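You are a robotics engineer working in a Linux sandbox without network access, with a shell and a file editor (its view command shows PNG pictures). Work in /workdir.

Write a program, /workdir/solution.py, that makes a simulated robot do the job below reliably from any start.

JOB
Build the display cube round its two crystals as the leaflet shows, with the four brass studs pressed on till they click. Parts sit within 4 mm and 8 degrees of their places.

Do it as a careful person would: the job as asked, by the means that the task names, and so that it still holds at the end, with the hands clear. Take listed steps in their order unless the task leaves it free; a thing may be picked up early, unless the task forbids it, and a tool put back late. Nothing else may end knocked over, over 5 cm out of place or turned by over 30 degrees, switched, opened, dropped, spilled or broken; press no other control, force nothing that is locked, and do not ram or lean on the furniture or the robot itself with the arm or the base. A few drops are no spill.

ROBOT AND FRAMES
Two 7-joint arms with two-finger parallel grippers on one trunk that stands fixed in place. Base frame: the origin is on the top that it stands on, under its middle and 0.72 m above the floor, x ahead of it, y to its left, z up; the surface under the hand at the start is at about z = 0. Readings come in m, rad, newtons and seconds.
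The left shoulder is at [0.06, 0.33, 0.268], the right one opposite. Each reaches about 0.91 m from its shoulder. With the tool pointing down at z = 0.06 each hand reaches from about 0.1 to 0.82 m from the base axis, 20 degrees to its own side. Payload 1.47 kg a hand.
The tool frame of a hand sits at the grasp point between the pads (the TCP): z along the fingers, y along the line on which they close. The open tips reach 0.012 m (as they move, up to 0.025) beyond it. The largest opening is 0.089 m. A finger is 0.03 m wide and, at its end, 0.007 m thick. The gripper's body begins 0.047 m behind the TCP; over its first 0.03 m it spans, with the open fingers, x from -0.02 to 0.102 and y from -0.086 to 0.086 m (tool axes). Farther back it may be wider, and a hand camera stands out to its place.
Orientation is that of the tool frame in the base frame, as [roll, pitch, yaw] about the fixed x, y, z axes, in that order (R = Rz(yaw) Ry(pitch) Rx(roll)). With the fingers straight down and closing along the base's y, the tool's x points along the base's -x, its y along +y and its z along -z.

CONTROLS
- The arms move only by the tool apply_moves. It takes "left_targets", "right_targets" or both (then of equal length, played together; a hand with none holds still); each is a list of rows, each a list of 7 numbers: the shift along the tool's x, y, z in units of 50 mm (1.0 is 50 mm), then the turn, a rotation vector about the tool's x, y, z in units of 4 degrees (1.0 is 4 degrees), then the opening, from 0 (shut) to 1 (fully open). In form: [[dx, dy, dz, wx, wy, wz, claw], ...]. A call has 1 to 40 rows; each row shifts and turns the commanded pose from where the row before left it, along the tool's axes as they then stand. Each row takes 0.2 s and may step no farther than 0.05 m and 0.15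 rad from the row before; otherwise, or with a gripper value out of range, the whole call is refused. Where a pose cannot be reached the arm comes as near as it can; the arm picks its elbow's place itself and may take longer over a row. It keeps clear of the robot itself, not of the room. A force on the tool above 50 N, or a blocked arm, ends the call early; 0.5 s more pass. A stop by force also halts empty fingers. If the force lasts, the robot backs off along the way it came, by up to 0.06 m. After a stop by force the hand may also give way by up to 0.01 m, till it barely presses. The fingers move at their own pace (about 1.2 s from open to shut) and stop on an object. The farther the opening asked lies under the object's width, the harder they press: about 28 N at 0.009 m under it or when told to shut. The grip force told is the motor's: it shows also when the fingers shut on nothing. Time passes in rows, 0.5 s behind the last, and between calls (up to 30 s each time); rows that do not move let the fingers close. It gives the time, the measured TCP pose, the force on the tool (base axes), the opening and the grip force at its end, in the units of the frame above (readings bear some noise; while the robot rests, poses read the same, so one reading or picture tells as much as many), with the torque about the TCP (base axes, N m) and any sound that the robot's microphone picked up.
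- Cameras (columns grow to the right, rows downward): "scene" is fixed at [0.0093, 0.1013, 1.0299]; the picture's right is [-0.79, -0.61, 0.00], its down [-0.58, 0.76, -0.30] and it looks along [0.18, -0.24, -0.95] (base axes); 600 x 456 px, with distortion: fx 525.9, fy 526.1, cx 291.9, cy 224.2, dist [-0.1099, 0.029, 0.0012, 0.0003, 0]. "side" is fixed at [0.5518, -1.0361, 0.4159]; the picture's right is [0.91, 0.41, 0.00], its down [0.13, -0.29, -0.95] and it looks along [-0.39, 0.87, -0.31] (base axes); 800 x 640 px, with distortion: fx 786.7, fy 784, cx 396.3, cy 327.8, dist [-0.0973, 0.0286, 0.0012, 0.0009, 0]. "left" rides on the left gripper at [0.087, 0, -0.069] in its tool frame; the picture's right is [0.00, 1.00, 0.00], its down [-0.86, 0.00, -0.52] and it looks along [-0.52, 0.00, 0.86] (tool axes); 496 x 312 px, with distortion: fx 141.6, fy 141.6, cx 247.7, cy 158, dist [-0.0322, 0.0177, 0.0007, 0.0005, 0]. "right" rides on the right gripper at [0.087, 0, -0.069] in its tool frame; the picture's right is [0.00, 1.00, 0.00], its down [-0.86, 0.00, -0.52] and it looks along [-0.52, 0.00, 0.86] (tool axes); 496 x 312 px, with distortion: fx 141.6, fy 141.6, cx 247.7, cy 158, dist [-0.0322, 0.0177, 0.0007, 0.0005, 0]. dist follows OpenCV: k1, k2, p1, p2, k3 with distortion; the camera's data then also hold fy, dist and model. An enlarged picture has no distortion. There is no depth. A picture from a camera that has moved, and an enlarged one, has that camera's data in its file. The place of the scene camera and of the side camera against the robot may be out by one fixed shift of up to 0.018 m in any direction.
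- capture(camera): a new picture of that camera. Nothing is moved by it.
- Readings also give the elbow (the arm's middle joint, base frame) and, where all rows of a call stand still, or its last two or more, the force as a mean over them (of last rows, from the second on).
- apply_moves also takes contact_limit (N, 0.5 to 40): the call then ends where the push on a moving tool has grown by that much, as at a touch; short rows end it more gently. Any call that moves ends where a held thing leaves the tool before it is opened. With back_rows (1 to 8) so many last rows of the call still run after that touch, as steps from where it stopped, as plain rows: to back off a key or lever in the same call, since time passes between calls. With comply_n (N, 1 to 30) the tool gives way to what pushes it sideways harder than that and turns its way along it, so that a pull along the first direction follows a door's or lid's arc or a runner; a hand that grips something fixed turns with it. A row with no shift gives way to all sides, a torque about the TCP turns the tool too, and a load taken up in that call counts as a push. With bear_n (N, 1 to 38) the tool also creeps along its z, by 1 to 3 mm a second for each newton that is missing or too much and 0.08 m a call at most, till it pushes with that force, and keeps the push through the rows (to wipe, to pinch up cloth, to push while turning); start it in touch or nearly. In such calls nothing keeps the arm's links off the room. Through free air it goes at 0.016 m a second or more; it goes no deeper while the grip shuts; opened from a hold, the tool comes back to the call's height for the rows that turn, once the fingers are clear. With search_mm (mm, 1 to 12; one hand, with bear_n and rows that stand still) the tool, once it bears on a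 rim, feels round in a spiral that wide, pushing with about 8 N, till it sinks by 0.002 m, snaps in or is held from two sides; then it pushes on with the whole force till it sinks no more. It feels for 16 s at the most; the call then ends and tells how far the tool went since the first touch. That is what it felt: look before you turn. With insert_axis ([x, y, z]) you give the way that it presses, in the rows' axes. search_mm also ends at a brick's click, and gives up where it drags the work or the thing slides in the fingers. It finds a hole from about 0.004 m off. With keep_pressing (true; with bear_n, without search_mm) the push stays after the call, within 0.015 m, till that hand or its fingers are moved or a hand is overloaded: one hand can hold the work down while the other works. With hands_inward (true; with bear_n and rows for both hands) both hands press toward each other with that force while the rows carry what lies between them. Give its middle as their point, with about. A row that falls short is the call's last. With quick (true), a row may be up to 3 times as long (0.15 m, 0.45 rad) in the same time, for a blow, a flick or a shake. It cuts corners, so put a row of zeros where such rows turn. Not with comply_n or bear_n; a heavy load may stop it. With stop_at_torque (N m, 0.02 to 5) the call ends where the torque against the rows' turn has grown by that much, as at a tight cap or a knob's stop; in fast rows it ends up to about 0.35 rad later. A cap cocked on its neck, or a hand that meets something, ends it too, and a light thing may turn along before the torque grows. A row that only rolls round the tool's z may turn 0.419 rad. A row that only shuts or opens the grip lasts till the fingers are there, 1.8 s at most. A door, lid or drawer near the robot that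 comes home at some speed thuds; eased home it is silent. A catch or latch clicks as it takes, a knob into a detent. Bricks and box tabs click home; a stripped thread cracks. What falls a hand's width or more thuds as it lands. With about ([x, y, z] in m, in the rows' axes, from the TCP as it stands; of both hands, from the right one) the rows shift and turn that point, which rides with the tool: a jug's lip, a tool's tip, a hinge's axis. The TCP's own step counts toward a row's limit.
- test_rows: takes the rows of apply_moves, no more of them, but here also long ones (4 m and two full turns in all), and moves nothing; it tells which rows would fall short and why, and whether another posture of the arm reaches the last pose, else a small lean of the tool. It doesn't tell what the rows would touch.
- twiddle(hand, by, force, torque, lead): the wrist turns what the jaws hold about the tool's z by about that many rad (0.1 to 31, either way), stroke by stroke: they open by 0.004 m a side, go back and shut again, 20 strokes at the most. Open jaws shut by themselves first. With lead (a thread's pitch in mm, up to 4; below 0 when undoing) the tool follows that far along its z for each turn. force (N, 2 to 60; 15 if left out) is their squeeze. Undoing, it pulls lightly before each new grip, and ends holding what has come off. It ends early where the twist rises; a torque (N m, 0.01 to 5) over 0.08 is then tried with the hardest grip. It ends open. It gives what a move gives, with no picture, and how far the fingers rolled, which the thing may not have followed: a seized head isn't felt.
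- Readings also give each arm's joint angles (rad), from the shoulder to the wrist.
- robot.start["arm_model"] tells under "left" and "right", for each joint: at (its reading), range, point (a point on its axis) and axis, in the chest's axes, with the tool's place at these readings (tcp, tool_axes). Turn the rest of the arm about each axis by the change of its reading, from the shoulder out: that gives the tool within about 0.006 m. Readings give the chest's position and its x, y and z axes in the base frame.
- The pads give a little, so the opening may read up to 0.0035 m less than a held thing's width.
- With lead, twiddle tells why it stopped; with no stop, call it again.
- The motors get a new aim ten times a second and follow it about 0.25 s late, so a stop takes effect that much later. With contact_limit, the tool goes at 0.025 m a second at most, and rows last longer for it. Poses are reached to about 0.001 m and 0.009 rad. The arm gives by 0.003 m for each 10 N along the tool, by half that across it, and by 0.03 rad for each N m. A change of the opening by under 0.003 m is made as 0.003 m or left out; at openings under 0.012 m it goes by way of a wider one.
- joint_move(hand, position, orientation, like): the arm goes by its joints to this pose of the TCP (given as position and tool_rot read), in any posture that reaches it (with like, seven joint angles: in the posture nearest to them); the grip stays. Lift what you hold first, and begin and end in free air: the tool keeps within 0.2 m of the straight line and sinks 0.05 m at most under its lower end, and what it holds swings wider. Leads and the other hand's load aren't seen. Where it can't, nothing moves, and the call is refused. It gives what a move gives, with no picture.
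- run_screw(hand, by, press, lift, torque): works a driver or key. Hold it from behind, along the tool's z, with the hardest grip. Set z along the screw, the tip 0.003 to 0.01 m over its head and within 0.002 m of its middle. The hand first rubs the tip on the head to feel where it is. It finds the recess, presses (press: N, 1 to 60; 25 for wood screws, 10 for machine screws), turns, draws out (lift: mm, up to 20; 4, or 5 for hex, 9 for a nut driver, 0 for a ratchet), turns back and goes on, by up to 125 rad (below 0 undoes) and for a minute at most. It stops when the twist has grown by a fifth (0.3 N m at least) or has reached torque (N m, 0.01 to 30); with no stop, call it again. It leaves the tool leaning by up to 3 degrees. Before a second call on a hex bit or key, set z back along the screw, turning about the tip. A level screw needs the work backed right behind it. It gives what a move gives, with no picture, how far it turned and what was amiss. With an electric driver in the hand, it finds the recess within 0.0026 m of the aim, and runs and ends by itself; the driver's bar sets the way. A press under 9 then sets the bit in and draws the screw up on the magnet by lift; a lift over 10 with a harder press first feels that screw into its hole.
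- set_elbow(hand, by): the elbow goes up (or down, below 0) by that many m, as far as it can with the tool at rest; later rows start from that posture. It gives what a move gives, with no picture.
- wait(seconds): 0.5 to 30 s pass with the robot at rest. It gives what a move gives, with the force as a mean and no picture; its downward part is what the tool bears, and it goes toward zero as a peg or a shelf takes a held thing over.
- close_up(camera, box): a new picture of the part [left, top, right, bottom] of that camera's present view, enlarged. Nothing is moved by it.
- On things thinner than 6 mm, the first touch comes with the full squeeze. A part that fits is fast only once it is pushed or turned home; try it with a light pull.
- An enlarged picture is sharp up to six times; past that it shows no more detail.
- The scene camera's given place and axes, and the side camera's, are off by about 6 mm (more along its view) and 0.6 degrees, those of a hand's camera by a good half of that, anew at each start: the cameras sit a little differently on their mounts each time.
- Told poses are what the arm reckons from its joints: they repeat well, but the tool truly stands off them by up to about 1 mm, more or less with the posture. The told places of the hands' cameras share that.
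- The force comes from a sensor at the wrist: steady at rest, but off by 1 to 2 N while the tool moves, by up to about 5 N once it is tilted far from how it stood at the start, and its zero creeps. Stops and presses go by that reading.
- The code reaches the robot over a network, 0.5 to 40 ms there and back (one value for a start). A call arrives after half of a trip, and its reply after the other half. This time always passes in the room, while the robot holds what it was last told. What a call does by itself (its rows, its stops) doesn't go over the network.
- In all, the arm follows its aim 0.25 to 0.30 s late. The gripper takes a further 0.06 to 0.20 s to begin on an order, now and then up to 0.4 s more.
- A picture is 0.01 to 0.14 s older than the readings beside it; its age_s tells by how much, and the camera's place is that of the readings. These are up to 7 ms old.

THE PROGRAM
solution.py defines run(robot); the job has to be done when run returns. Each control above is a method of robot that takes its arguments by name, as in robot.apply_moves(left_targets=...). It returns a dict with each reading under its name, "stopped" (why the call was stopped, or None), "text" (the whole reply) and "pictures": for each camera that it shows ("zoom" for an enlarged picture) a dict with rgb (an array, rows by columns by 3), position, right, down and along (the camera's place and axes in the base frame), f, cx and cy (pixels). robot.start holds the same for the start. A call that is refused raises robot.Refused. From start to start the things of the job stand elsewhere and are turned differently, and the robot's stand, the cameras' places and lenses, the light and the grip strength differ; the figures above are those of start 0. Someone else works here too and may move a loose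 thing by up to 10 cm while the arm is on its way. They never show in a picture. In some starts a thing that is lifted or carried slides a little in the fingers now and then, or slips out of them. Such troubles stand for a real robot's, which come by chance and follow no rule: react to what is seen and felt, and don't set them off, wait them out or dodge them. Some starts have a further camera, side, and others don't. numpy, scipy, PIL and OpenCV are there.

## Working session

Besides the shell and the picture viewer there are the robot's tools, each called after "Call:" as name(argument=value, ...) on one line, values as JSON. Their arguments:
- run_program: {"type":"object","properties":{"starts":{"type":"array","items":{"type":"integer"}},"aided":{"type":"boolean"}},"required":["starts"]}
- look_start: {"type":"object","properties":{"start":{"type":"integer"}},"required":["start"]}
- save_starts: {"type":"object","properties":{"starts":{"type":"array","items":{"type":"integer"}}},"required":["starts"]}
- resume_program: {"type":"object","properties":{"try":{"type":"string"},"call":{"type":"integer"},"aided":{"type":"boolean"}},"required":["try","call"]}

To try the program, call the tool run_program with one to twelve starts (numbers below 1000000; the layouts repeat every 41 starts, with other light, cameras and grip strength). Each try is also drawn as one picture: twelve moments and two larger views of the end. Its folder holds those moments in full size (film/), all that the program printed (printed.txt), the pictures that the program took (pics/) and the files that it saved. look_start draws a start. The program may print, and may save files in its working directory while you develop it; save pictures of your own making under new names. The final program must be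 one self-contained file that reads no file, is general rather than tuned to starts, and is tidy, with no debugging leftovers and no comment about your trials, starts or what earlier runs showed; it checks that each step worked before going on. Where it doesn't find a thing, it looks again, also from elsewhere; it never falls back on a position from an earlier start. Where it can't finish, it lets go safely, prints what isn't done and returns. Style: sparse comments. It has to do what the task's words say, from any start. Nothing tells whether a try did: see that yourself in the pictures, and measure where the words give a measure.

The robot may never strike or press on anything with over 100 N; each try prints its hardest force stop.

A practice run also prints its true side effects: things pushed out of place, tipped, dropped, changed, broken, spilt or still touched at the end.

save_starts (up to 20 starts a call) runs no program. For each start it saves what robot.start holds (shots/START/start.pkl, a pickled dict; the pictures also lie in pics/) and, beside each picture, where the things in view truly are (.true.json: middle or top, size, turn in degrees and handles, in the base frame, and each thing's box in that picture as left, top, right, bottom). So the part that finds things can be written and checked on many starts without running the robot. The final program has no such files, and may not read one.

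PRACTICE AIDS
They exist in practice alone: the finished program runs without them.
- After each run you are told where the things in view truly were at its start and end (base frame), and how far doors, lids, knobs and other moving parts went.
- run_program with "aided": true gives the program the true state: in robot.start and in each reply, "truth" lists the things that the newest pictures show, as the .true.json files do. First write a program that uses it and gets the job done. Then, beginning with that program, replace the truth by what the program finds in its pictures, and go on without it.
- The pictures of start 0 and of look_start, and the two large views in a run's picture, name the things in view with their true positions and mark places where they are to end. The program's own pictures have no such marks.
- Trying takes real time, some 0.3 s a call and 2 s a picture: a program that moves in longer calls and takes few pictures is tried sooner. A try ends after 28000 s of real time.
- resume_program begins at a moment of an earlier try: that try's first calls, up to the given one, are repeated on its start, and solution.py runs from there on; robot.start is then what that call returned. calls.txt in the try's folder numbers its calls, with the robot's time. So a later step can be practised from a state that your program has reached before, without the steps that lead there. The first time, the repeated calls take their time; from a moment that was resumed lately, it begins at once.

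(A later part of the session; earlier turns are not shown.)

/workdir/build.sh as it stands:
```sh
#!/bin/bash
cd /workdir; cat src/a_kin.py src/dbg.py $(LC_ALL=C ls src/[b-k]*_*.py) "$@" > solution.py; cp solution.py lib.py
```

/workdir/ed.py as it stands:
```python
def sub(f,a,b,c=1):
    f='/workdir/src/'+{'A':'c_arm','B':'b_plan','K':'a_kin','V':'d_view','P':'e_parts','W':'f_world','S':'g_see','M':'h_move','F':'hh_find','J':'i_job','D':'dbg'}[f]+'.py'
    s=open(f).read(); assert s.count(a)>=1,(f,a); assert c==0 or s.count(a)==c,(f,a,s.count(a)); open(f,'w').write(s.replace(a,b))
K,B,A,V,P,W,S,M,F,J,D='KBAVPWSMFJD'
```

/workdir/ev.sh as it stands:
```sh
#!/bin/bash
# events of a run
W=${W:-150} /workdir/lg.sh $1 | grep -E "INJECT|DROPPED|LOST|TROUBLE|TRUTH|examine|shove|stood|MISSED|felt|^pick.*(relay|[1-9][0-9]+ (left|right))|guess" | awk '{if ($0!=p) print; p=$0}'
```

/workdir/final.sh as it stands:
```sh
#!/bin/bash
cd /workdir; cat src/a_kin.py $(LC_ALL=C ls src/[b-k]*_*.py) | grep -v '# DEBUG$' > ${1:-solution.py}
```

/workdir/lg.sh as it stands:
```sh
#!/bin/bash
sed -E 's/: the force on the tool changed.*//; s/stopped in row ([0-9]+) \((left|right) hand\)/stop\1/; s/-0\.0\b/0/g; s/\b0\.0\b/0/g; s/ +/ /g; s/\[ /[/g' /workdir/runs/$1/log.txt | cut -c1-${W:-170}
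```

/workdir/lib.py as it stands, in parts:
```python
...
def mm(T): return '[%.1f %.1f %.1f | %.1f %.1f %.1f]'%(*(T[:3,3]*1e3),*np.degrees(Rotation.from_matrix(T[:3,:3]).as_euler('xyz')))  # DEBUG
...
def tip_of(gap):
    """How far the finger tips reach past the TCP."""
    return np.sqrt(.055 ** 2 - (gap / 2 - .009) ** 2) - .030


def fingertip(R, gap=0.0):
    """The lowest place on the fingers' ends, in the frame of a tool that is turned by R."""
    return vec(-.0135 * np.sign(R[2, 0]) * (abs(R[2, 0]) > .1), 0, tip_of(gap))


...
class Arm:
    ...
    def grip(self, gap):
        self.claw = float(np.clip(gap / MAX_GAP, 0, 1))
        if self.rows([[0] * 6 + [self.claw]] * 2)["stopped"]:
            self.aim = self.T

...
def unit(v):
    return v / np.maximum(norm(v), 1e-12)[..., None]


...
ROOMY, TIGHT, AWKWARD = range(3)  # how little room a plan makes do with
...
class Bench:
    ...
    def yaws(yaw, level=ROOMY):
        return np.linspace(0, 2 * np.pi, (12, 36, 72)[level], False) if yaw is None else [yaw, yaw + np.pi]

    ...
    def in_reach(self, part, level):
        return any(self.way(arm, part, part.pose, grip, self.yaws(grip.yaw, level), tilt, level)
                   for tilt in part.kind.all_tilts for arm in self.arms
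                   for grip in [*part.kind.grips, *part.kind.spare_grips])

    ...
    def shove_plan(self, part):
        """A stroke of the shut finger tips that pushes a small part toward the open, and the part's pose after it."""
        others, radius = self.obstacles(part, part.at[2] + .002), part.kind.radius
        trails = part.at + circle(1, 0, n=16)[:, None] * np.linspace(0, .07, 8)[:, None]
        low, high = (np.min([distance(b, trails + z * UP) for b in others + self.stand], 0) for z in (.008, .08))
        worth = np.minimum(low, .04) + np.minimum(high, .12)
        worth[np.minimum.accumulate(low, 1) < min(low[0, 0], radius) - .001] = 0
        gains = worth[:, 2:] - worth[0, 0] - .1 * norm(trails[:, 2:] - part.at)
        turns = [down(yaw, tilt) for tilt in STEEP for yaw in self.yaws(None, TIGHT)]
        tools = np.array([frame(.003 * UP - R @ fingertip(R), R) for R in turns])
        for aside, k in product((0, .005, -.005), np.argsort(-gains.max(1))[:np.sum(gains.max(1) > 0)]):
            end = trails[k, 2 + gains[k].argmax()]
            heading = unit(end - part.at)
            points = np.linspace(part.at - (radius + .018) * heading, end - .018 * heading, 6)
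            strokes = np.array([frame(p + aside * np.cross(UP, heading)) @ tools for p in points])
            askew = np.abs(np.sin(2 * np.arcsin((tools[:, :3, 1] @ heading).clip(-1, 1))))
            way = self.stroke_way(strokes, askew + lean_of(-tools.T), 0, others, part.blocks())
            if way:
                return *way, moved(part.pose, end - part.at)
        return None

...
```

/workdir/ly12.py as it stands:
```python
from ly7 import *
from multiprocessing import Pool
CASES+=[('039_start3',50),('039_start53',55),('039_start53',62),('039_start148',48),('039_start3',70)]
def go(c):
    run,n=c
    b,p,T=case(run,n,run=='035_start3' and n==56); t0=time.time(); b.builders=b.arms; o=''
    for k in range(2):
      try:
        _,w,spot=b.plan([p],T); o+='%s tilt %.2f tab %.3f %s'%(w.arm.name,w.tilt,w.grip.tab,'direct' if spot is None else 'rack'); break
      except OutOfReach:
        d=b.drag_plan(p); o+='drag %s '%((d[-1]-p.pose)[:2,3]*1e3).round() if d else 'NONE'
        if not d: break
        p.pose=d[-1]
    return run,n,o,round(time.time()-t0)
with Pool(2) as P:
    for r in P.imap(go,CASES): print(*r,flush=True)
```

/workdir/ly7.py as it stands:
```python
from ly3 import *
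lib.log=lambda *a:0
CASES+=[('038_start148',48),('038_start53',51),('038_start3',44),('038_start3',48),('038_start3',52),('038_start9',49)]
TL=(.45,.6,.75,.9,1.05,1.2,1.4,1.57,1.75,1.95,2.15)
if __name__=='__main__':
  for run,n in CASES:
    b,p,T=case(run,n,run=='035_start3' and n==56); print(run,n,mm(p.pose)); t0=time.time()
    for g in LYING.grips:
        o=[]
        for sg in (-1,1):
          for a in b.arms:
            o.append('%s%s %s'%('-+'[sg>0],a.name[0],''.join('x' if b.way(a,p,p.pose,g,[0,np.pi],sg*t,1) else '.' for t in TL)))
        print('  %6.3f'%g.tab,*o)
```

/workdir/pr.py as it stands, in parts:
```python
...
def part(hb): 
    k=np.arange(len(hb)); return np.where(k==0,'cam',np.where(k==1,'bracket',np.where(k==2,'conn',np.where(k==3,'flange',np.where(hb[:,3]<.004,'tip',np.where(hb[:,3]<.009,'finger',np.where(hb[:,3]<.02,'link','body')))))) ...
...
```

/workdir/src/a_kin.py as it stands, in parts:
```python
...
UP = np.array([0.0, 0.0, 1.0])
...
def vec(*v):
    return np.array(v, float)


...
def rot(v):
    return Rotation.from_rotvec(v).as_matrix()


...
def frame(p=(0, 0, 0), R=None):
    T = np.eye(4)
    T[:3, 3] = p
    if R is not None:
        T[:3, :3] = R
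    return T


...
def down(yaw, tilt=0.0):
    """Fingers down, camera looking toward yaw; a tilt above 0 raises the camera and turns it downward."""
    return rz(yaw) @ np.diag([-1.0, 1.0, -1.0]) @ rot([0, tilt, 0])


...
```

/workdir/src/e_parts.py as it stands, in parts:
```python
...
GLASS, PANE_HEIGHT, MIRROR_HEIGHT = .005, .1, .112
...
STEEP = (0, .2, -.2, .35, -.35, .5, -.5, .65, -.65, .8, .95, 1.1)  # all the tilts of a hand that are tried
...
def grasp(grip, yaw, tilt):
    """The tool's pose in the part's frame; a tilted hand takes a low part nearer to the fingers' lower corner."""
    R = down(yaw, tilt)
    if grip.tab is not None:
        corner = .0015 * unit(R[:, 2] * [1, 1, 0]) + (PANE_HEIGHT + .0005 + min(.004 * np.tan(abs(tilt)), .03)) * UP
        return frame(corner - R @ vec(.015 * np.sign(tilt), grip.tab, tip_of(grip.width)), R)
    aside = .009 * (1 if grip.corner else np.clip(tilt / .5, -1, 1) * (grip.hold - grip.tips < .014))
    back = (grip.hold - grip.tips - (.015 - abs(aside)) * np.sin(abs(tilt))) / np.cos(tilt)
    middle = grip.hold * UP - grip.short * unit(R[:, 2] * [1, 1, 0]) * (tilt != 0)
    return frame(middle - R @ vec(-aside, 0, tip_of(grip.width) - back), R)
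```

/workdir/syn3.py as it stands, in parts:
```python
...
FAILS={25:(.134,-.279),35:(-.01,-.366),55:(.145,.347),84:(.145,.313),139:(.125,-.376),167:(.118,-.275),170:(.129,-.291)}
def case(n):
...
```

Call:
run_program(starts=[3,9,53,12], aided=true)

```text
start 3: the program ran to its end; ended at 351 s after 242 calls; force stops 0; side effects: none; picture: runs/046_start3/film.png
truly, at the start (base frame, m): cube plinth middle [0.341, 0.237, 0.02], turned -92.0 degrees; tall crystal middle [0.454, 0.252, 0.035], turned -127.0 degrees; squat crystal middle [0.46, 0.403, 0.022], turned -169.0 degrees; mirror pane middle [0.355, 0.514, 0.066], turned -76.0 degrees; side pane middle [0.2, 0.517, 0.065], turned -76.0 degrees; side pane middle [0.219, 0.439, 0.065], turned -76.0 degrees; chrome clip middle [0.22, 0.236, 0.015], turned -114.0 degrees; chrome clip middle [0.387, -0.211, 0.015], turned -85.0 degrees; chrome clip middle [0.242, 0.024, 0.015], turned 18.0 degrees; chrome clip middle [0.245, -0.108, 0.015], turned 27.0 degrees; top pane middle [0.375, 0.012, 0.014], turned 76.0 degrees; brass stud middle [0.195, 0.317, 0.008], turned -159.0 degrees; brass stud middle [0.217, -0.041, 0.008], turned 168.0 degrees; brass stud middle [0.236, 0.072, 0.008], turned -24.0 degrees; brass stud middle [0.05, 0.059, 0.008], turned 111.0 degrees; pane holder middle [0.258, 0.49, 0.014], turned -76.0 degrees
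truly, at the end (base frame, m): cube plinth middle [0.341, 0.237, 0.02], turned -92.0 degrees; tall crystal middle [0.363, 0.238, 0.032], turned -100.0 degrees; squat crystal middle [0.331, 0.205, 0.04], turned -108.0 degrees; mirror pane middle [0.396, 0.235, 0.074], turned -92.0 degrees; side pane middle [0.2, 0.517, 0.065], turned -76.0 degrees; side pane middle [0.255, 0.278, 0.016], turned 178.0 degrees; chrome clip middle [0.206, 0.232, 0.015], turned -118.0 degrees; chrome clip middle [0.387, -0.211, 0.015], turned -85.0 degrees; chrome clip middle [0.242, 0.024, 0.015], turned 18.0 degrees; chrome clip middle [0.245, -0.108, 0.015], turned 27.0 degrees; top pane middle [0.375, 0.012, 0.014], turned 76.0 degrees; brass stud middle [0.195, 0.317, 0.008], turned -159.0 degrees; brass stud middle [0.217, -0.041, 0.008], turned 168.0 degrees; brass stud middle [0.236, 0.072, 0.008], turned -24.0 degrees; brass stud middle [0.05, 0.059, 0.008], turned 111.0 degrees; short branch middle [0.232, -0.652, 0.037], turned -90.0 degrees
stopped: no hand can take the side pane
not done: side pane, side pane

start 9: the program ran to its end; ended at 1108 s after 721 calls; force stops 0; side effects: none; picture: runs/046_start9/film.png
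truly, at the start (base frame, m): cube plinth middle [0.238, 0.017, 0.02], turned -95.0 degrees; tall crystal middle [0.308, -0.18, 0.035], turned -137.0 degrees; squat crystal middle [0.44, -0.045, 0.022], turned -58.0 degrees; mirror pane middle [0.364, 0.263, 0.066], turned -102.0 degrees; side pane middle [0.225, 0.332, 0.065], turned -102.0 degrees; side pane middle [0.209, 0.254, 0.065], turned -102.0 degrees; chrome clip middle [0.355, -0.063, 0.015], turned 43.0 degrees; chrome clip middle [0.432, -0.218, 0.015], turned -113.0 degrees; chrome clip middle [0.189, -0.116, 0.015], turned 51.0 degrees; chrome clip middle [0.345, -0.106, 0.015], turned 134.0 degrees; top pane middle [0.312, -0.339, 0.014], turned -68.0 degrees; brass stud middle [0.428, -0.113, 0.008], turned -49.0 degrees; brass stud middle [0.199, -0.376, 0.008], turned -76.0 degrees; brass stud middle [0.353, 0.025, 0.008], turned -156.0 degrees; brass stud middle [0.452, 0.014, 0.008], turned 49.0 degrees; display cube leaflet middle [0.587, -0.013, 0.133], turned -89.0 degrees
truly, at the end (base frame, m): cube plinth middle [0.238, 0.017, 0.02], turned -95.0 degrees; tall crystal middle [0.233, 0.048, 0.053], turned -172.0 degrees; squat crystal middle [0.227, -0.013, 0.04], turned -33.0 degrees; mirror pane middle [0.294, 0.013, 0.074], turned -95.0 degrees; side pane middle [0.245, 0.095, 0.073], turned -95.0 degrees; side pane middle [0.231, -0.061, 0.073], turned 85.0 degrees; chrome clip middle [0.355, -0.063, 0.015], turned 43.0 degrees; chrome clip middle [0.432, -0.218, 0.015], turned -113.0 degrees; chrome clip middle [0.189, -0.116, 0.015], turned 51.0 degrees; chrome clip middle [0.345, -0.106, 0.015], turned 134.0 degrees; top pane middle [0.312, -0.339, 0.014], turned -68.0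 degrees; brass stud middle [0.428, -0.113, 0.008], turned -49.0 degrees; brass stud middle [0.199, -0.376, 0.008], turned -76.0 degrees; brass stud middle [0.353, 0.025, 0.008], turned -156.0 degrees; brass stud middle [0.452, 0.014, 0.008], turned 49.0 degrees; short branch middle [0.232, -0.768, 0.037], turned 90.0 degrees
the cube is built

start 53: the program ran to its end; ended at 864 s after 587 calls; force stops 0; side effects: none; picture: runs/046_start53/film.png
truly, at the start (base frame, m): cube plinth middle [0.285, 0.01, 0.02], turned 91.0 degrees; tall crystal middle [0.212, -0.357, 0.035], turned 63.0 degrees; squat crystal middle [0.16, -0.051, 0.022], turned 53.0 degrees; mirror pane middle [0.356, 0.331, 0.066], turned -90.0 degrees; side pane middle [0.205, 0.37, 0.065], turned -90.0 degrees; side pane middle [0.206, 0.29, 0.065], turned -90.0 degrees; chrome clip middle [0.386, 0.016, 0.015], turned 158.0 degrees; chrome clip middle [0.102, -0.244, 0.015], turned 82.0 degrees; chrome clip middle [0.066, -0.107, 0.015], turned 173.0 degrees; chrome clip middle [0.118, 0.096, 0.015], turned -51.0 degrees; top pane middle [0.288, -0.212, 0.014], turned -169.0 degrees; brass stud middle [0.13, 0.042, 0.008], turned 93.0 degrees; brass stud middle [0.194, 0.179, 0.008], turned -90.0 degrees; brass stud middle [0.173, 0.105, 0.008], turned -127.0 degrees; brass stud middle [0.403, -0.025, 0.008], turned -1.0 degrees; display cube leaflet middle [0.529, -0.011, 0.133], turned -88.0 degrees
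truly, at the end (base frame, m): cube plinth middle [0.285, 0.01, 0.02], turned 91.0 degrees; tall crystal middle [0.294, -0.021, 0.053], turned 95.0 degrees; squat crystal middle [0.293, 0.042, 0.04], turned 114.0 degrees; mirror pane middle [0.23, 0.009, 0.074], turned -89.0 degrees; side pane middle [0.284, 0.088, 0.073], turned -89.0 degrees; side pane middle [0.287, -0.068, 0.073], turned -89.0 degrees; chrome clip middle [0.381, -0.329, 0.015], turned 120.0 degrees; chrome clip middle [0.102, -0.244, 0.015], turned 82.0 degrees; chrome clip middle [0.066, -0.107, 0.015], turned 173.0 degrees; chrome clip middle [0.118, 0.096, 0.015], turned -51.0 degrees; top pane middle [0.288, -0.212, 0.014], turned -169.0 degrees; brass stud middle [0.13, 0.042, 0.008], turned 93.0 degrees; brass stud middle [0.194, 0.179, 0.008], turned -90.0 degrees; brass stud middle [0.173, 0.105, 0.008], turned -127.0 degrees; brass stud middle [0.364, -0.408, 0.008], turned 179.0 degrees; short branch middle [0.182, -0.718, 0.037], turned 90.0 degrees
the cube is built

start 12: the program ran to its end; ended at 799 s after 648 calls; force stops 0; side effects: none; picture: runs/046_start12/film.png
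truly, at the start (base frame, m): cube plinth middle [0.285, 0.01, 0.02], turned 91.0 degrees; tall crystal middle [0.212, -0.357, 0.035], turned 63.0 degrees; squat crystal middle [0.16, -0.051, 0.022], turned 53.0 degrees; mirror pane middle [0.355, 0.331, 0.066], turned -90.0 degrees; side pane middle [0.205, 0.37, 0.065], turned -90.0 degrees; side pane middle [0.206, 0.29, 0.065], turned -90.0 degrees; chrome clip middle [0.386, 0.016, 0.015], turned 158.0 degrees; chrome clip middle [0.102, -0.244, 0.015], turned 82.0 degrees; chrome clip middle [0.066, -0.107, 0.015], turned 173.0 degrees; chrome clip middle [0.118, 0.096, 0.015], turned -51.0 degrees; top pane middle [0.288, -0.212, 0.014], turned -169.0 degrees; brass stud middle [0.13, 0.042, 0.008], turned 93.0 degrees; brass stud middle [0.194, 0.18, 0.008], turned -90.0 degrees; brass stud middle [0.173, 0.106, 0.008], turned -127.0 degrees; brass stud middle [0.403, -0.025, 0.008], turned -1.0 degrees; display cube leaflet middle [0.529, -0.011, 0.133], turned -88.0 degrees
truly, at the end (base frame, m): cube plinth middle [0.286, 0.01, 0.02], turned 91.0 degrees; tall crystal middle [0.295, -0.02, 0.053], turned -169.0 degrees; squat crystal middle [0.293, 0.04, 0.04], turned 114.0 degrees; mirror pane middle [0.23, 0.009, 0.074], turned -89.0 degrees; side pane middle [0.205, 0.37, 0.065], turned -90.0 degrees; side pane middle [0.291, -0.109, 0.027], turned 89.0 degrees; chrome clip middle [0.373, -0.319, 0.015], turned 60.0 degrees; chrome clip middle [0.102, -0.244, 0.015], turned 82.0 degrees; chrome clip middle [0.066, -0.107, 0.015], turned 173.0 degrees; chrome clip middle [0.118, 0.096, 0.015], turned -51.0 degrees; top pane middle [0.288, -0.212, 0.014], turned -169.0 degrees; brass stud middle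 [0.13, 0.042, 0.008], turned 93.0 degrees; brass stud middle [0.194, 0.18, 0.008], turned -90.0 degrees; brass stud middle [0.173, 0.106, 0.008], turned -127.0 degrees; brass stud middle [0.356, -0.4, 0.008], turned 161.0 degrees; short branch middle [0.182, -0.718, 0.037], turned 90.0 degrees
stopped: can't find the side pane
not done: side pane, side pane
```

```bash
cd /workdir; for s in 9 53 3; do echo == $s; W=150 ./lg.sh 046_start$s | awk '/INJECT/{f=1} f' | grep -E "INJECT|DROPPED|LOST|TROUBLE|TRUTH|examine|shove|stood|MISSED|felt|^pick|set down|swing| at " | head -70; done;  W=150 ./ev.sh 046_start12 | head -30
```

```text
== 9
INJECT 0.72
 DROPPED side pane [243.8 140.1 258.4 | 179.9 13.7 -7.0] None
LOST the side pane is not where it was
 TRUTH side pane [((0.225, 0.332, 0.065), 0), ((0.247, 0.193, 0.018), 73)]
 examine lying 1.25 0.76 [240.1 139.5 2.7 | 0 73.3 82.5] TRUE[0.8 0.1 1.6] t73 0.0003
pick side pane 0 right -1.05 0.012 0.016 relay [] 235.9
LOST the side pane is not where it was
 TRUTH side pane [((0.225, 0.332, 0.065), 0), ((0.247, 0.19, 0.017), 74)]
 examine lying 1.25 0.78 [240.9 136.5 2.6 | 5.4 74.6 89.1] TRUE[0.3 -0. 1.2] t74 -0.001
shove side pane left [240.9 136.5 2.6 | 5.4 74.6 89.1] [242.9 176.8 44.0 | 163.6 -21.8 -173.7] [267.9 176.8 44.0 | 163.6 -21.8 -173.7]
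 shoved [268.5 175.6 46.0 | 163.4 -22.0 -173.7] [-1.8 -1.5 6.3] None
LOST the side pane is not where it was
 TRUTH side pane [((0.225, 0.332, 0.065), 0), ((0.273, 0.189, 0.017), 74)]
 examine lying 1.25 0.94 [270.2 135.7 3.2 | 1.7 73.7 88.7] TRUE[1.7 0. 0.6] t74 0.0004
pick side pane 0 right 1.2 0.012 0.016 relay [] 330.4
 DROPPED side pane [236.8 219.8 260.7 | -179.8 -68.7 77.7] stopped (right hand): the held thing left the tool; the commanded pose is now the measured 
LOST the side pane is not where it was
 TRUTH side pane [((0.226, 0.337, 0.064), 6), ((0.367, 0.341, 0.066), 90), ((0.37, 0.341, 0.061), 90), ((0.372, 0.341, 0.058), 90)]
 examine lying 0.95 0.95 [370.2 291.7 34.1 | 142.9 73.9 168.4] TRUE[1. 0.1 0.7] t103 0.0015
pick side pane 0 left 1.57 0.012 0.016 [] 394.7
LOST the side pane is not where it was
 TRUTH side pane [((0.226, 0.337, 0.064), 6), ((0.418, 0.316, 0.021), 103)]
 examine lying 1.25 0.92 [370.9 292.1 34.5 | 141.7 73.7 166.6] TRUE[1.6 0.4 -0.1] t103 0.0017
pick side pane 0 left -1.4 0.076 0.016 relay [] 432.2
LOST the side pane is not where it was
 TRUTH side pane [((0.226, 0.337, 0.064), 6), ((0.44, 0.314, 0.017), 106)]
 examine lying 1.25 0.91 [387.6 308.4 33.3 | -179.4 74.2 -174.7] TRUE[1.3 1.3 0.6] t106 0.0015
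pick side pane 0 left -1.4 0.076 0.016 relay [] 465.8
LOST the side pane is not where it was
 TRUTH side pane [((0.226, 0.337, 0.064), 6), ((0.44, 0.314, 0.017), 106)]
 examine lying 1.25 0.87 [387.4 309.0 31.5 | 177.6 75.0 -177.8] TRUE[0.3 0.7 0.3] t106 0.0008
pick side pane 0 left 1.4 0.076 0.016 relay [] 519.3
LOST the side pane is not where it was
 TRUTH side pane [((0.226, 0.337, 0.064), 6), ((0.44, 0.314, 0.017), 106)]
 examine lying 1.25 0.91 [388.0 308.5 32.5 | 176.8 74.4 -178.5] TRUE[1. 1.1 0. ] t106 0.0007
shove side pane left [388.0 308.5 32.5 | 176.8 74.4 -178.5] [442.9 312.7 44.0 | 172.5 -13.5 -149.1] [467.9 312.7 44.0 | 172.5 -13.5 -149.1]
 shoved [468.0 312.6 36.6 | 172.9 -13.4 -149.3] [-0.4 -1.4 5. ] None
LOST the side pane is not where it was
 TRUTH side pane [((0.226, 0.337, 0.064), 6), ((0.461, 0.318, 0.008), 95)]
 examine lying 1.25 0.93 [407.7 317.7 14.3 | 171.5 84.3 171.6] TRUE[1.1 0.1 -0.8] t95 0.0007
pick side pane 0 left 1.57 0.012 0.016 [] 613.7
LOST the plinth is not where it was
 TRUTH plinth [((0.238, 0.017, 0.02), 0)]
TROUBLE the side pane can't be brought to its place
 swing [2.0 -0.2 -1.0 | 0.1 -0.9 0.3] 0.89 TRUE[0.5 -0. 0.4] t95
 set down [0.8 -0.2 -0.3 | -0.2 -0.1 0.2] [0.1 -0.3 0.8] stop30
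pick side pane 0 right 0 0.005 0.016 [] 671.0
pick side pane 0 left 0.5 0.005 0.016 [] 686.0
 at [0.3 -0.3 -0.3 | -0.1 -0.3 -0.1] [-0.1 -0.4 3.1] 0.0052
 examine tall crystal [(0, 0.64), (86, 0.06), (96, 0.07)] [233.1 47.5 18.0 | 0 0 -95.5] TRUE[-0.5 -0.1 0. ] t0
 examine squat crystal [(0, 0.75), (73, 0.12), (90, 0.09), (131, 0.13), (180, 0.15)] [227.4 -13.8 18.2 | 0.4 0.4 -5.1] TRUE[-0.6 1. 0.3] t0
pick side pane 0 left 0 0.005 0.016 [] 769.0
LOST the side pane is not where it was
 TRUTH side pane [((0.245, 0.095, 0.073), 0), ((0.462, 0.321, 0.008), 95)]
 examine lying 1.25 0.95 [408.4 322.2 13.5 | 161.3 84.8 159.3] TRUE[0.9 0.5 -0.6] t95 0.0007
pick side pane 0 left 1.4 0.076 0.016 relay [] 798.5
LOST the side pane is not where it was
 TRUTH side pane [((0.245, 0.095, 0.073), 0), ((0.455, 0.347, 0.008), 96)]
 examine lying 1.25 0.88 [403.3 332.0 16.7 | -178.4 82.9 -162.4] TRUE[2. 0.1 -0. ] t96 0.0007
pick side pane 0 left 1.4 0.076 0.016 relay [] 841.9
LOST the side pane is not where it was
 TRUTH side pane [((0.245, 0.095, 0.073), 0), ((0.447, 0.375, 0.008), 96)]
 examine lying 1.25 0.81 [395.6 361.2 15.4 | -175.7 83.8 -160.4] TRUE[1.6 -0.3 -0.8] t96 0.0009
pick side pane 0 left 1.4 0.076 0.016 relay [] 893.1
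LOST the side pane is not where it was
 TRUTH side pane [((0.245, 0.095, 0.073), 0), ((0.446, 0.349, 0.009), 97)]
 examine lying 1.25 0.88 [392.5 356.3 15.9 | 170.8 83.6 162.1] TRUE[1. 0.8 -0.1] t97 0.001
pick side pane 0 left 1.2 0.012 0.016 relay [] 931.5
 swing [52.6 0 11.3 | 1.0 -30.1 -2.2] 0.68 TRUE[-19. 0.4 6.3] t6
 set down [1.2 0.4 -6.8 | 0 -0.1 0.2] [0.4 -0.1 -0.1] None
== 53
INJECT 0.27
 DROPPED side pane [261.5 206.6 272.6 | 179.2 13.0 1.4] None
LOST the side pane is not where it was
 TRUTH side pane [((0.205, 0.37, 0.065), 0), ((0.265, 0.159, 0.012), 80)]
 examine lying 1.25 0.85 [262.5 212.4 3.7 | -0.7 80.0 -88.4] TRUE[1.1 0.4 -0.4] t80 0.0011
pick side pane 0 right 1.2 0.012 0.016 [] 354.8
 swing [1.3 -0.3 0.6 | 0.2 -0.5 0.4] 0.89 TRUE[-0.6 0.7 -1.8] t1
 swing [-1.4 1.7 0.4 | 0.8 0.9 0.1] 0.87 TRUE[-0.3 0.3 -1.7] t0
 at [-0.1 0.1 2.2 | -0.3 -0.2 -0.1] [-0.4 0.9 3.2] 0.012
 examine tall crystal [(0, 0.61), (86, 0.11), (96, 0.08)] [294.0 -21.9 18.0 | 0 0 91.4] TRUE[0.9 -0. 0. ] t0
 examine squat crystal [(0, 0.77), (73, 0.17), (90, 0.13), (131, 0.17), (180, 0.16)] [292.2 41.8 19.5 | 0.2 -0.1 1.3] TRUE[0.8 0.2 -1. ] t0
pick side pane 0 left 0.5 0.005 0.016 [] 448.5
INJECT 0.29
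 at [-0.3 -0.1 145.0 | 0 0.1 0.3] [-0.1 0.3 0.4] 0.0048
 at [-0.1 12.8 14.2 | 0.1 0.1 -0.2] [1.1 0.5 0.9] 0.0048
 at [-0.2 -11.8 19.7 | -0.1 0.1 -0.1] [0.1 0.3 0.7] 0.0048
 felt [0.0142 0.0197] -4.5 TRUE[-0.9 -7. -6.4] t8
 at [0 0.2 20.9 | -0.4 -0.1 -0.1] [-0.2 0.3 4. ] 0.0048
 MISSED 0.24941775127257618 -0.0012
 at [-0.5 1.2 21.1 | -0.2 -0.1 0.3] [0.4 0.8 5.1] 0.0048
 MISSED 0.1976535674017727 -0.0024
 at [0.8 2.3 20.5 | -0.2 -0.1 -0.1] [1.1 0.9 5.8] 0.0053
 MISSED 0.20840516934890124 -0.0036
 at [-0.6 3.6 20.1 | -0.4 -0.2 0] [-0.1 -0.2 5.2] 0.0048
 MISSED 0.1980598813419721 -0.0048
 at [-1.1 3.5 48.7 | 0 0 -0.2] [-0.6 0.7 -0.3] 0.0048
 at [0.1 12.1 18.5 | -0.1 0 -0.2] [-0.2 0.9 1.1] 0.0048
 at [0.3 -10.8 23.9 | -0.1 0 -0.1] [-0.4 0.6 1. ] 0.0048
 felt [0.0185 0.0239] -4.4 OLD[-1. 4.1 4.4] t13
 at [-0.4 0.6 20.4 | -0.1 -0.1 -0.3] [0.4 0.7 3.4] 0.0048
 MISSED 0.18515867649243625 -0.0012
 at [0.4 1.1 19.5 | -0.7 0 -0.3] [0.5 1.2 3.9] 0.0048
 MISSED 0.15690726389025259 -0.0024
 at [-0.1 3.4 19.2 | -0.2 -0.1 0.3] [0.4 0.5 5. ] 0.0048
 MISSED 0.3693222304577795 -0.0036
 at [0.1 2.6 48.2 | 0.1 0.1 0.3] [-0.1 0.6 -0.6] 0.0048
 at [-0.1 11.6 17.1 | 0.1 0.1 0.3] [-0.6 0.9 0.8] 0.0048
 at [-0.3 -12.4 24.6 | 0 0.1 0.3] [0.2 1. 0.7] 0.0048
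 felt [0.0171 0.0246] -6.1 OLD[-0.5 -1.8 3.2] t18
 at [-0.3 -0.2 20.3 | -0.2 -0.1 0.1] [0.7 0.8 3. ] 0.0048
 MISSED 0.19698247317632936 -0.0012
 at [0.5 1.6 19.7 | -0.2 0 0.2] [0.5 1.5 3.4] 0.0053
 MISSED 0.05234024891163823 -0.0024
 at [-0.4 2.5 19.2 | -0.1 -0.2 -0.3] [1.2 0. 3.5] 0.0048
 MISSED 0.23691878155068935 -0.0036
TROUBLE the side pane doesn't go in
 DROPPED side pane [217.8 344.7 226.9 | -110.7 -22.6 120.0] None
LOST the side pane is not where it was
 TRUTH side pane [((0.186, 0.322, 0.213), 74), ((0.187, 0.322, 0.213), 74), ((0.287, -0.068, 0.073), 0)]
 examine lying 0.11 0 [215.4 518.5 48.2 | 83.1 31.5 -20.3] OLD[26.8 18.7 91.7] t0 0.0088
 examine lying 1.25 0.92 [240.5 331.6 32.0 | 174.6 89.4 54.7] TRUE[0.4 0.3 -0.9] t90 0.0282
pick side pane 0 left -0.6 0.012 0.016 relay [] 750.0
 swing [1.6 0.8 -1.9 | -0.2 -0.9 -0.6] 0.9 TRUE[-1.3 -0.9 -0.2] t1
 set down [0.3 0.6 0.1 | 0.1 0.1 0] [-0.5 0.9 0.2] stop29
pick side pane 0 left -0.25 0.005 0.016 [] 805.2
 at [-0.1 -1.1 -0.2 | -0.1 0 0.2] [-0.7 1.3 6.1] 0.0048
== 3
INJECT 0.56
 DROPPED side pane [367.0 194.5 278.2 | -163.7 -24.0 100.8] None
LOST the side pane is not where it was
 TRUTH side pane [((0.2, 0.517, 0.065), 0), ((0.255, 0.278, 0.016), 93)]
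 examine lying 1.24 0.82 [265.8 225.4 20.0 | -102.8 76.3 -1.5] TRUE[1. 0.9 -0.7] t93 0.002
 self.shove(trouble.part)
 File "solution.py", line 2212, in shove
pick clip 0 right 0.2 0.02 0.016 relay [] 71.2
pick stud 0 right -0.2 0.016 0.016 relay [] 99.6
pick tall crystal 0 right -0.65 0.0285 0.016 relay [] 131.5
pick tall crystal 0 right -0.65 0.0285 0.016 relay [] 137.9
INJECT 0.92
 DROPPED side pane [295.5 -40.7 264.4 | 179.4 13.6 1.1] None
LOST the side pane is not where it was
 TRUTH side pane [((0.205, 0.37, 0.065), 0), ((0.291, -0.109, 0.027), 114)]
 examine side pane [(0, 0.02)] [303.8 -60.4 18.0 | 0 0 96.0] TRUE[-47. 17.8 -45.5] t114
 guess lying 1.07 [293.8 -83.9 90.2 | -165.2 39.8 114.6]
 examine lying 0.78 0.15 [292.6 -137.2 29.7 | 16.9 84.3 114.2] TRUE[5.3 -2.1 -26.7] t114 0.0259
 guess lying 0.86 [292.4 -130.9 29.1 | 10.2 71.7 104.1]
 examine lying 0.83 0.24 [299.1 -133.5 23.4 | 37.6 61.9 139.8] TRUE[7.2 2.2 -29.5] t114 0.0082
 guess lying 0.92 [299.7 -116.1 90.1 | 143.4 40.8 -129.6]
 examine lying 0.86 0.27 [293.7 -128.8 22.4 | -5.8 68.7 91.3] TRUE[3. 0.2 -34.2] t114 0.0184
 guess lying 1.03 [295.8 -176.3 29.4 | 21.3 32.9 126.2]
 examine lying 0.79 0.55 [297.8 -152.4 15.8 | 16.0 66.7 116.0] TRUE[6.3 -0.5 -9.6] t114 0.0085
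LOST the side pane is not where it was
 TRUTH side pane [((0.205, 0.37, 0.065), 0), ((0.291, -0.109, 0.027), 114)]
 guess lying 1.03 [295.3 -155.8 9.6 | 7.3 -25.3 -88.6]
 examine lying 0.85 0.17 [294.7 -134.6 28.9 | 24.7 73.5 123.9] TRUE[8.4 -1.1 -30. ] t114 0.0211
 guess lying 0.87 [290.2 -128.1 30.7 | -0.3 63.2 95.7]
 examine lying 0.88 0.18 [295.6 -133.2 27.2 | -4.6 75.3 94.1] TRUE[6.4 1. -30.7] t114 0.0239
 guess lying 0.74 [307.9 -143.5 35.1 | 94.0 52.1 -174.4]
 examine lying 0.83 0.27 [294.3 -130.9 23.7 | -6.8 70.5 91.9] TRUE[4.2 0. -32.5] t114 0.0195
 guess lying 0.72 [331.6 -104.3 51.6 | -170.7 69.0 7.2]
 examine lying 0.78 0.14 [287.5 -133.0 29.3 | 8.2 84.1 93.9] TRUE[4.8 -1.7 -30.7] t114 0.0262
 guess lying 0.92 [292.2 -141.8 16.6 | 15.3 67.5 109.0]
 examine lying 0.88 0.16 [295.6 -134.4 25.5 | -1.2 76.1 98.4] TRUE[4.7 0.3 -29. ] t114 0.0228
 guess lying 0.86 [232.2 -123.6 63.9 | 86.6 17.2 156.9]
```

```bash
cd /workdir && cat > /tmp/e3.py <<'EOF'
from ed import *
sub(P, """        corner = .0015 * unit(R[:, 2] * [1, 1, 0]) + (PANE_HEIGHT + .0005 + min(.004 * np.tan(abs(tilt)), .03)) * UP
        return frame(corner - R @ vec(.015 * np.sign(tilt), grip.tab, tip_of(grip.width)), R)
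""", """        side, rise = (.015, .0005 + .004 * np.tan(abs(tilt))) if abs(tilt) < 1.1 else (-.015, .002)
        corner = .0015 * unit(R[:, 2] * [1, 1, 0]) + (PANE_HEIGHT + rise) * UP
        return frame(corner - R @ vec(side * np.sign(tilt), grip.tab, tip_of(grip.width)), R)
""")
EOF
python3 /tmp/e3.py && ./build.sh && sed -i "s/('039_start3',70)\]/('039_start3',70)]+[(r,int(sorted(glob.glob('runs\/%s\/s*examine_lying.jpg'%r))[k].split('\/s')[-1][:3])) for r,k in (('046_start3',0),('046_start9',0),('046_start9',6),('046_start9',-1),('046_start53',0))]/" ly12.py && OMP_NUM_THREADS=1 timeout 560 python3 ly12.py
```

```text
035_start148 48 drag [25.  0.] drag [22. 13.]  16
035_start53 57 NONE 5
035_start3 43 left tilt -0.75 tab 0.000 direct 3
035_start3 56 left tilt -0.60 tab -0.032 direct 0
035_start9 43 right tilt 1.20 tab -0.032 rack 5
038_start148 48 drag [ 0. 25.] left tilt -0.45 tab -0.032 direct 6
038_start53 51 NONE 9
038_start3 44 NONE 23
038_start3 48 left tilt -0.75 tab -0.032 direct 1
038_start3 52 right tilt -0.90 tab -0.032 direct 1
038_start9 49 right tilt 1.20 tab -0.032 rack 8
039_start3 50 left tilt -0.60 tab 0.032 direct 0
039_start53 55 left tilt -0.60 tab -0.032 direct 0
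039_start53 62 right tilt -0.90 tab -0.032 direct 1
039_start148 48 NONE 14
039_start3 70 drag [121.  70.] left tilt 1.57 tab -0.032 direct 20
046_start3 48 NONE 27
046_start9 44 right tilt 1.20 tab -0.032 rack 4
046_start9 55 left tilt 1.57 tab 0.032 direct 1
046_start9 108 left tilt -0.75 tab 0.032 rack 2
046_start53 51 right tilt -0.90 tab -0.032 direct 2
```

```bash
cd /workdir && grep -n "fingertip(" src/*.py && cat > /tmp/e4.py <<'EOF'
from ed import *
sub(W, """        turns = [down(yaw, tilt) for tilt in STEEP for yaw in self.yaws(None, TIGHT)]
        tools = np.array([frame(.003 * UP - R @ fingertip(R), R) for R in turns])
        for aside, k in product((0, .005, -.005), np.argsort(-gains.max(1))[:np.sum(gains.max(1) > 0)]):
            end = trails[k, 2 + gains[k].argmax()]
            heading = unit(end - part.at)
            points = np.linspace(part.at - (radius + .018) * heading, end - .018 * heading, 6)
""", """        square = [down(yaw, tilt) for tilt in STEEP for yaw in self.yaws(None, TIGHT)]
        rolled = [R @ rot([roll, 0, 0]) for roll in (.35, -.35, .65, -.65) for R in square[::2]]
        hands = [np.array([frame(.003 * UP - R @ fingertip(R), R) for R in turns]) for turns in (square, rolled)]
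        tries = [*product(hands, [.018], (0, .005, -.005)), *product(hands[1:], (.018, .011), (.009, -.009))]
        for (tools, back, aside), k in product(tries, np.argsort(-gains.max(1))[:np.sum(gains.max(1) > 0)]):
            end = trails[k, 2 + gains[k].argmax()]
            heading = unit(end - part.at)
            points = np.linspace(part.at - (radius + back) * heading, end - .018 * heading, 6)
""")
sub(B, """    return vec(-.0135 * np.sign(R[2, 0]) * (abs(R[2, 0]) > .1), 0, tip_of(gap))""",
"""    return vec(*-vec(.0135, .006) * np.sign(R[2, :2]) * (np.abs(R[2, :2]) > .1), tip_of(gap))""")
EOF
python3 /tmp/e4.py && ./build.sh && cat > syn5.py <<'EOF'
from syn3 import *
from multiprocessing import Pool
def go(n):
    b,p,T=case(n); t0=time.time(); o=[]
    for _ in range(3):
        s=b.shove_plan(p)
        if not s: o.append(None); break
        o.append((s[0].name,mm(s[2]),((s[-1]-p.pose)[:2,3]*1e3).round())); p.pose=s[-1]
        if b.in_reach(p,AWKWARD): o.append('reach'); break
    return n,p.kind.name,o,round(time.time()-t0)
with Pool(2) as P:
    for r in P.imap(go,FAILS): print(*r,flush=True)
EOF
OMP_NUM_THREADS=1 timeout 560 python3 syn5.py
```

```text
src/b_plan.py:8:def fingertip(R, gap=0.0):
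src/f_world.py:224:        tools = np.array([frame(.003 * UP - R @ fingertip(R), R) for R in turns])
src/f_world.py:241:        tools = middle @ frame(R=rot(slope)) @ [frame(GLASS / 2 * UP - R @ fingertip(R, DRAG_GAP), R) for R in turns]
src/i_job.py:436:            pose = frame(stud.at + STUD.height * UP - R @ fingertip(R), R)
25 clip [('left', '[112.3 -244.2 28.2 | 142.8 11.5 -40.0]', array([ 49., -49.])), 'reach'] 18
35 stud [None] 30
55 clip [None] 71
84 tall crystal [None] 74
139 clip [None] 58
167 clip [('right', '[116.3 -247.2 26.3 | 159.9 -63.0 -160.0]', array([ 49., -49.])), 'reach'] 18
170 stud [None] 57
```

```bash
cd /workdir && cat > /tmp/e5.py <<'EOF'
from ed import *
sub(W, """        square = [down(yaw, tilt) for tilt in STEEP for yaw in self.yaws(None, TIGHT)]
        rolled = [R @ rot([roll, 0, 0]) for roll in (.35, -.35, .65, -.65) for R in square[::2]]
        hands = [np.array([frame(.003 * UP - R @ fingertip(R), R) for R in turns]) for turns in (square, rolled)]
        tries = [*product(hands, [.018], (0, .005, -.005)), *product(hands[1:], (.018, .011), (.009, -.009))]
""", """        yaws = self.yaws(None, TIGHT)
        square = [down(yaw, tilt) for tilt in STEEP for yaw in yaws]
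        rolled = [down(yaw, tilt) @ rot([roll, 0, 0])
                  for roll, tilt, yaw in product((.35, -.35, .65, -.65), (0, .35, -.35, .65, -.65, .95), yaws)]
        hands = [np.array([frame(.003 * UP - R @ fingertip(R), R) for R in turns]) for turns in (square, rolled)]
        tries = product(hands, (.018, .011), (0, .005, -.005, .009, -.009))
""")
EOF
python3 /tmp/e5.py && ./build.sh && OMP_NUM_THREADS=1 timeout 570 python3 syn5.py
```

```text
25 clip [('left', '[163.6 -279.4 26.0 | -180.0 -63.0 -130.0]', array([-49.,  49.])), 'reach'] 29
35 stud [None] 49
55 clip [('left', '[169.0 337.1 27.3 | -142.8 -54.4 -150.0]', array([-27.,  65.])), 'reach'] 81
84 tall crystal [None] 126
139 clip [('right', '[167.5 -362.3 27.3 | 142.8 -54.4 -140.0]', array([-49., -49.])), 'reach'] 58
167 clip [('left', '[115.1 -237.4 26.0 | -180.0 -63.0 -140.0]', array([ 49., -49.])), 'reach'] 10
170 stud [None] 96
```

```bash
cd /workdir && sed -i "s/^MISHAP=.*/MISHAP={'side pane':(.5,0),'squat crystal':(.5,.2),'clip':(.12,.3),'stud':(.12,.3),'top pane':(.3,.2)}  # DEBUG/; s/^CUT=.*/CUT=99  # DEBUG/" src/dbg.py && ./build.sh && ./final.sh /tmp/f.py && python3 lint.py /tmp/f.py
```

```text
unused sweep score 814
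unused sweep count 814
unused def run
```

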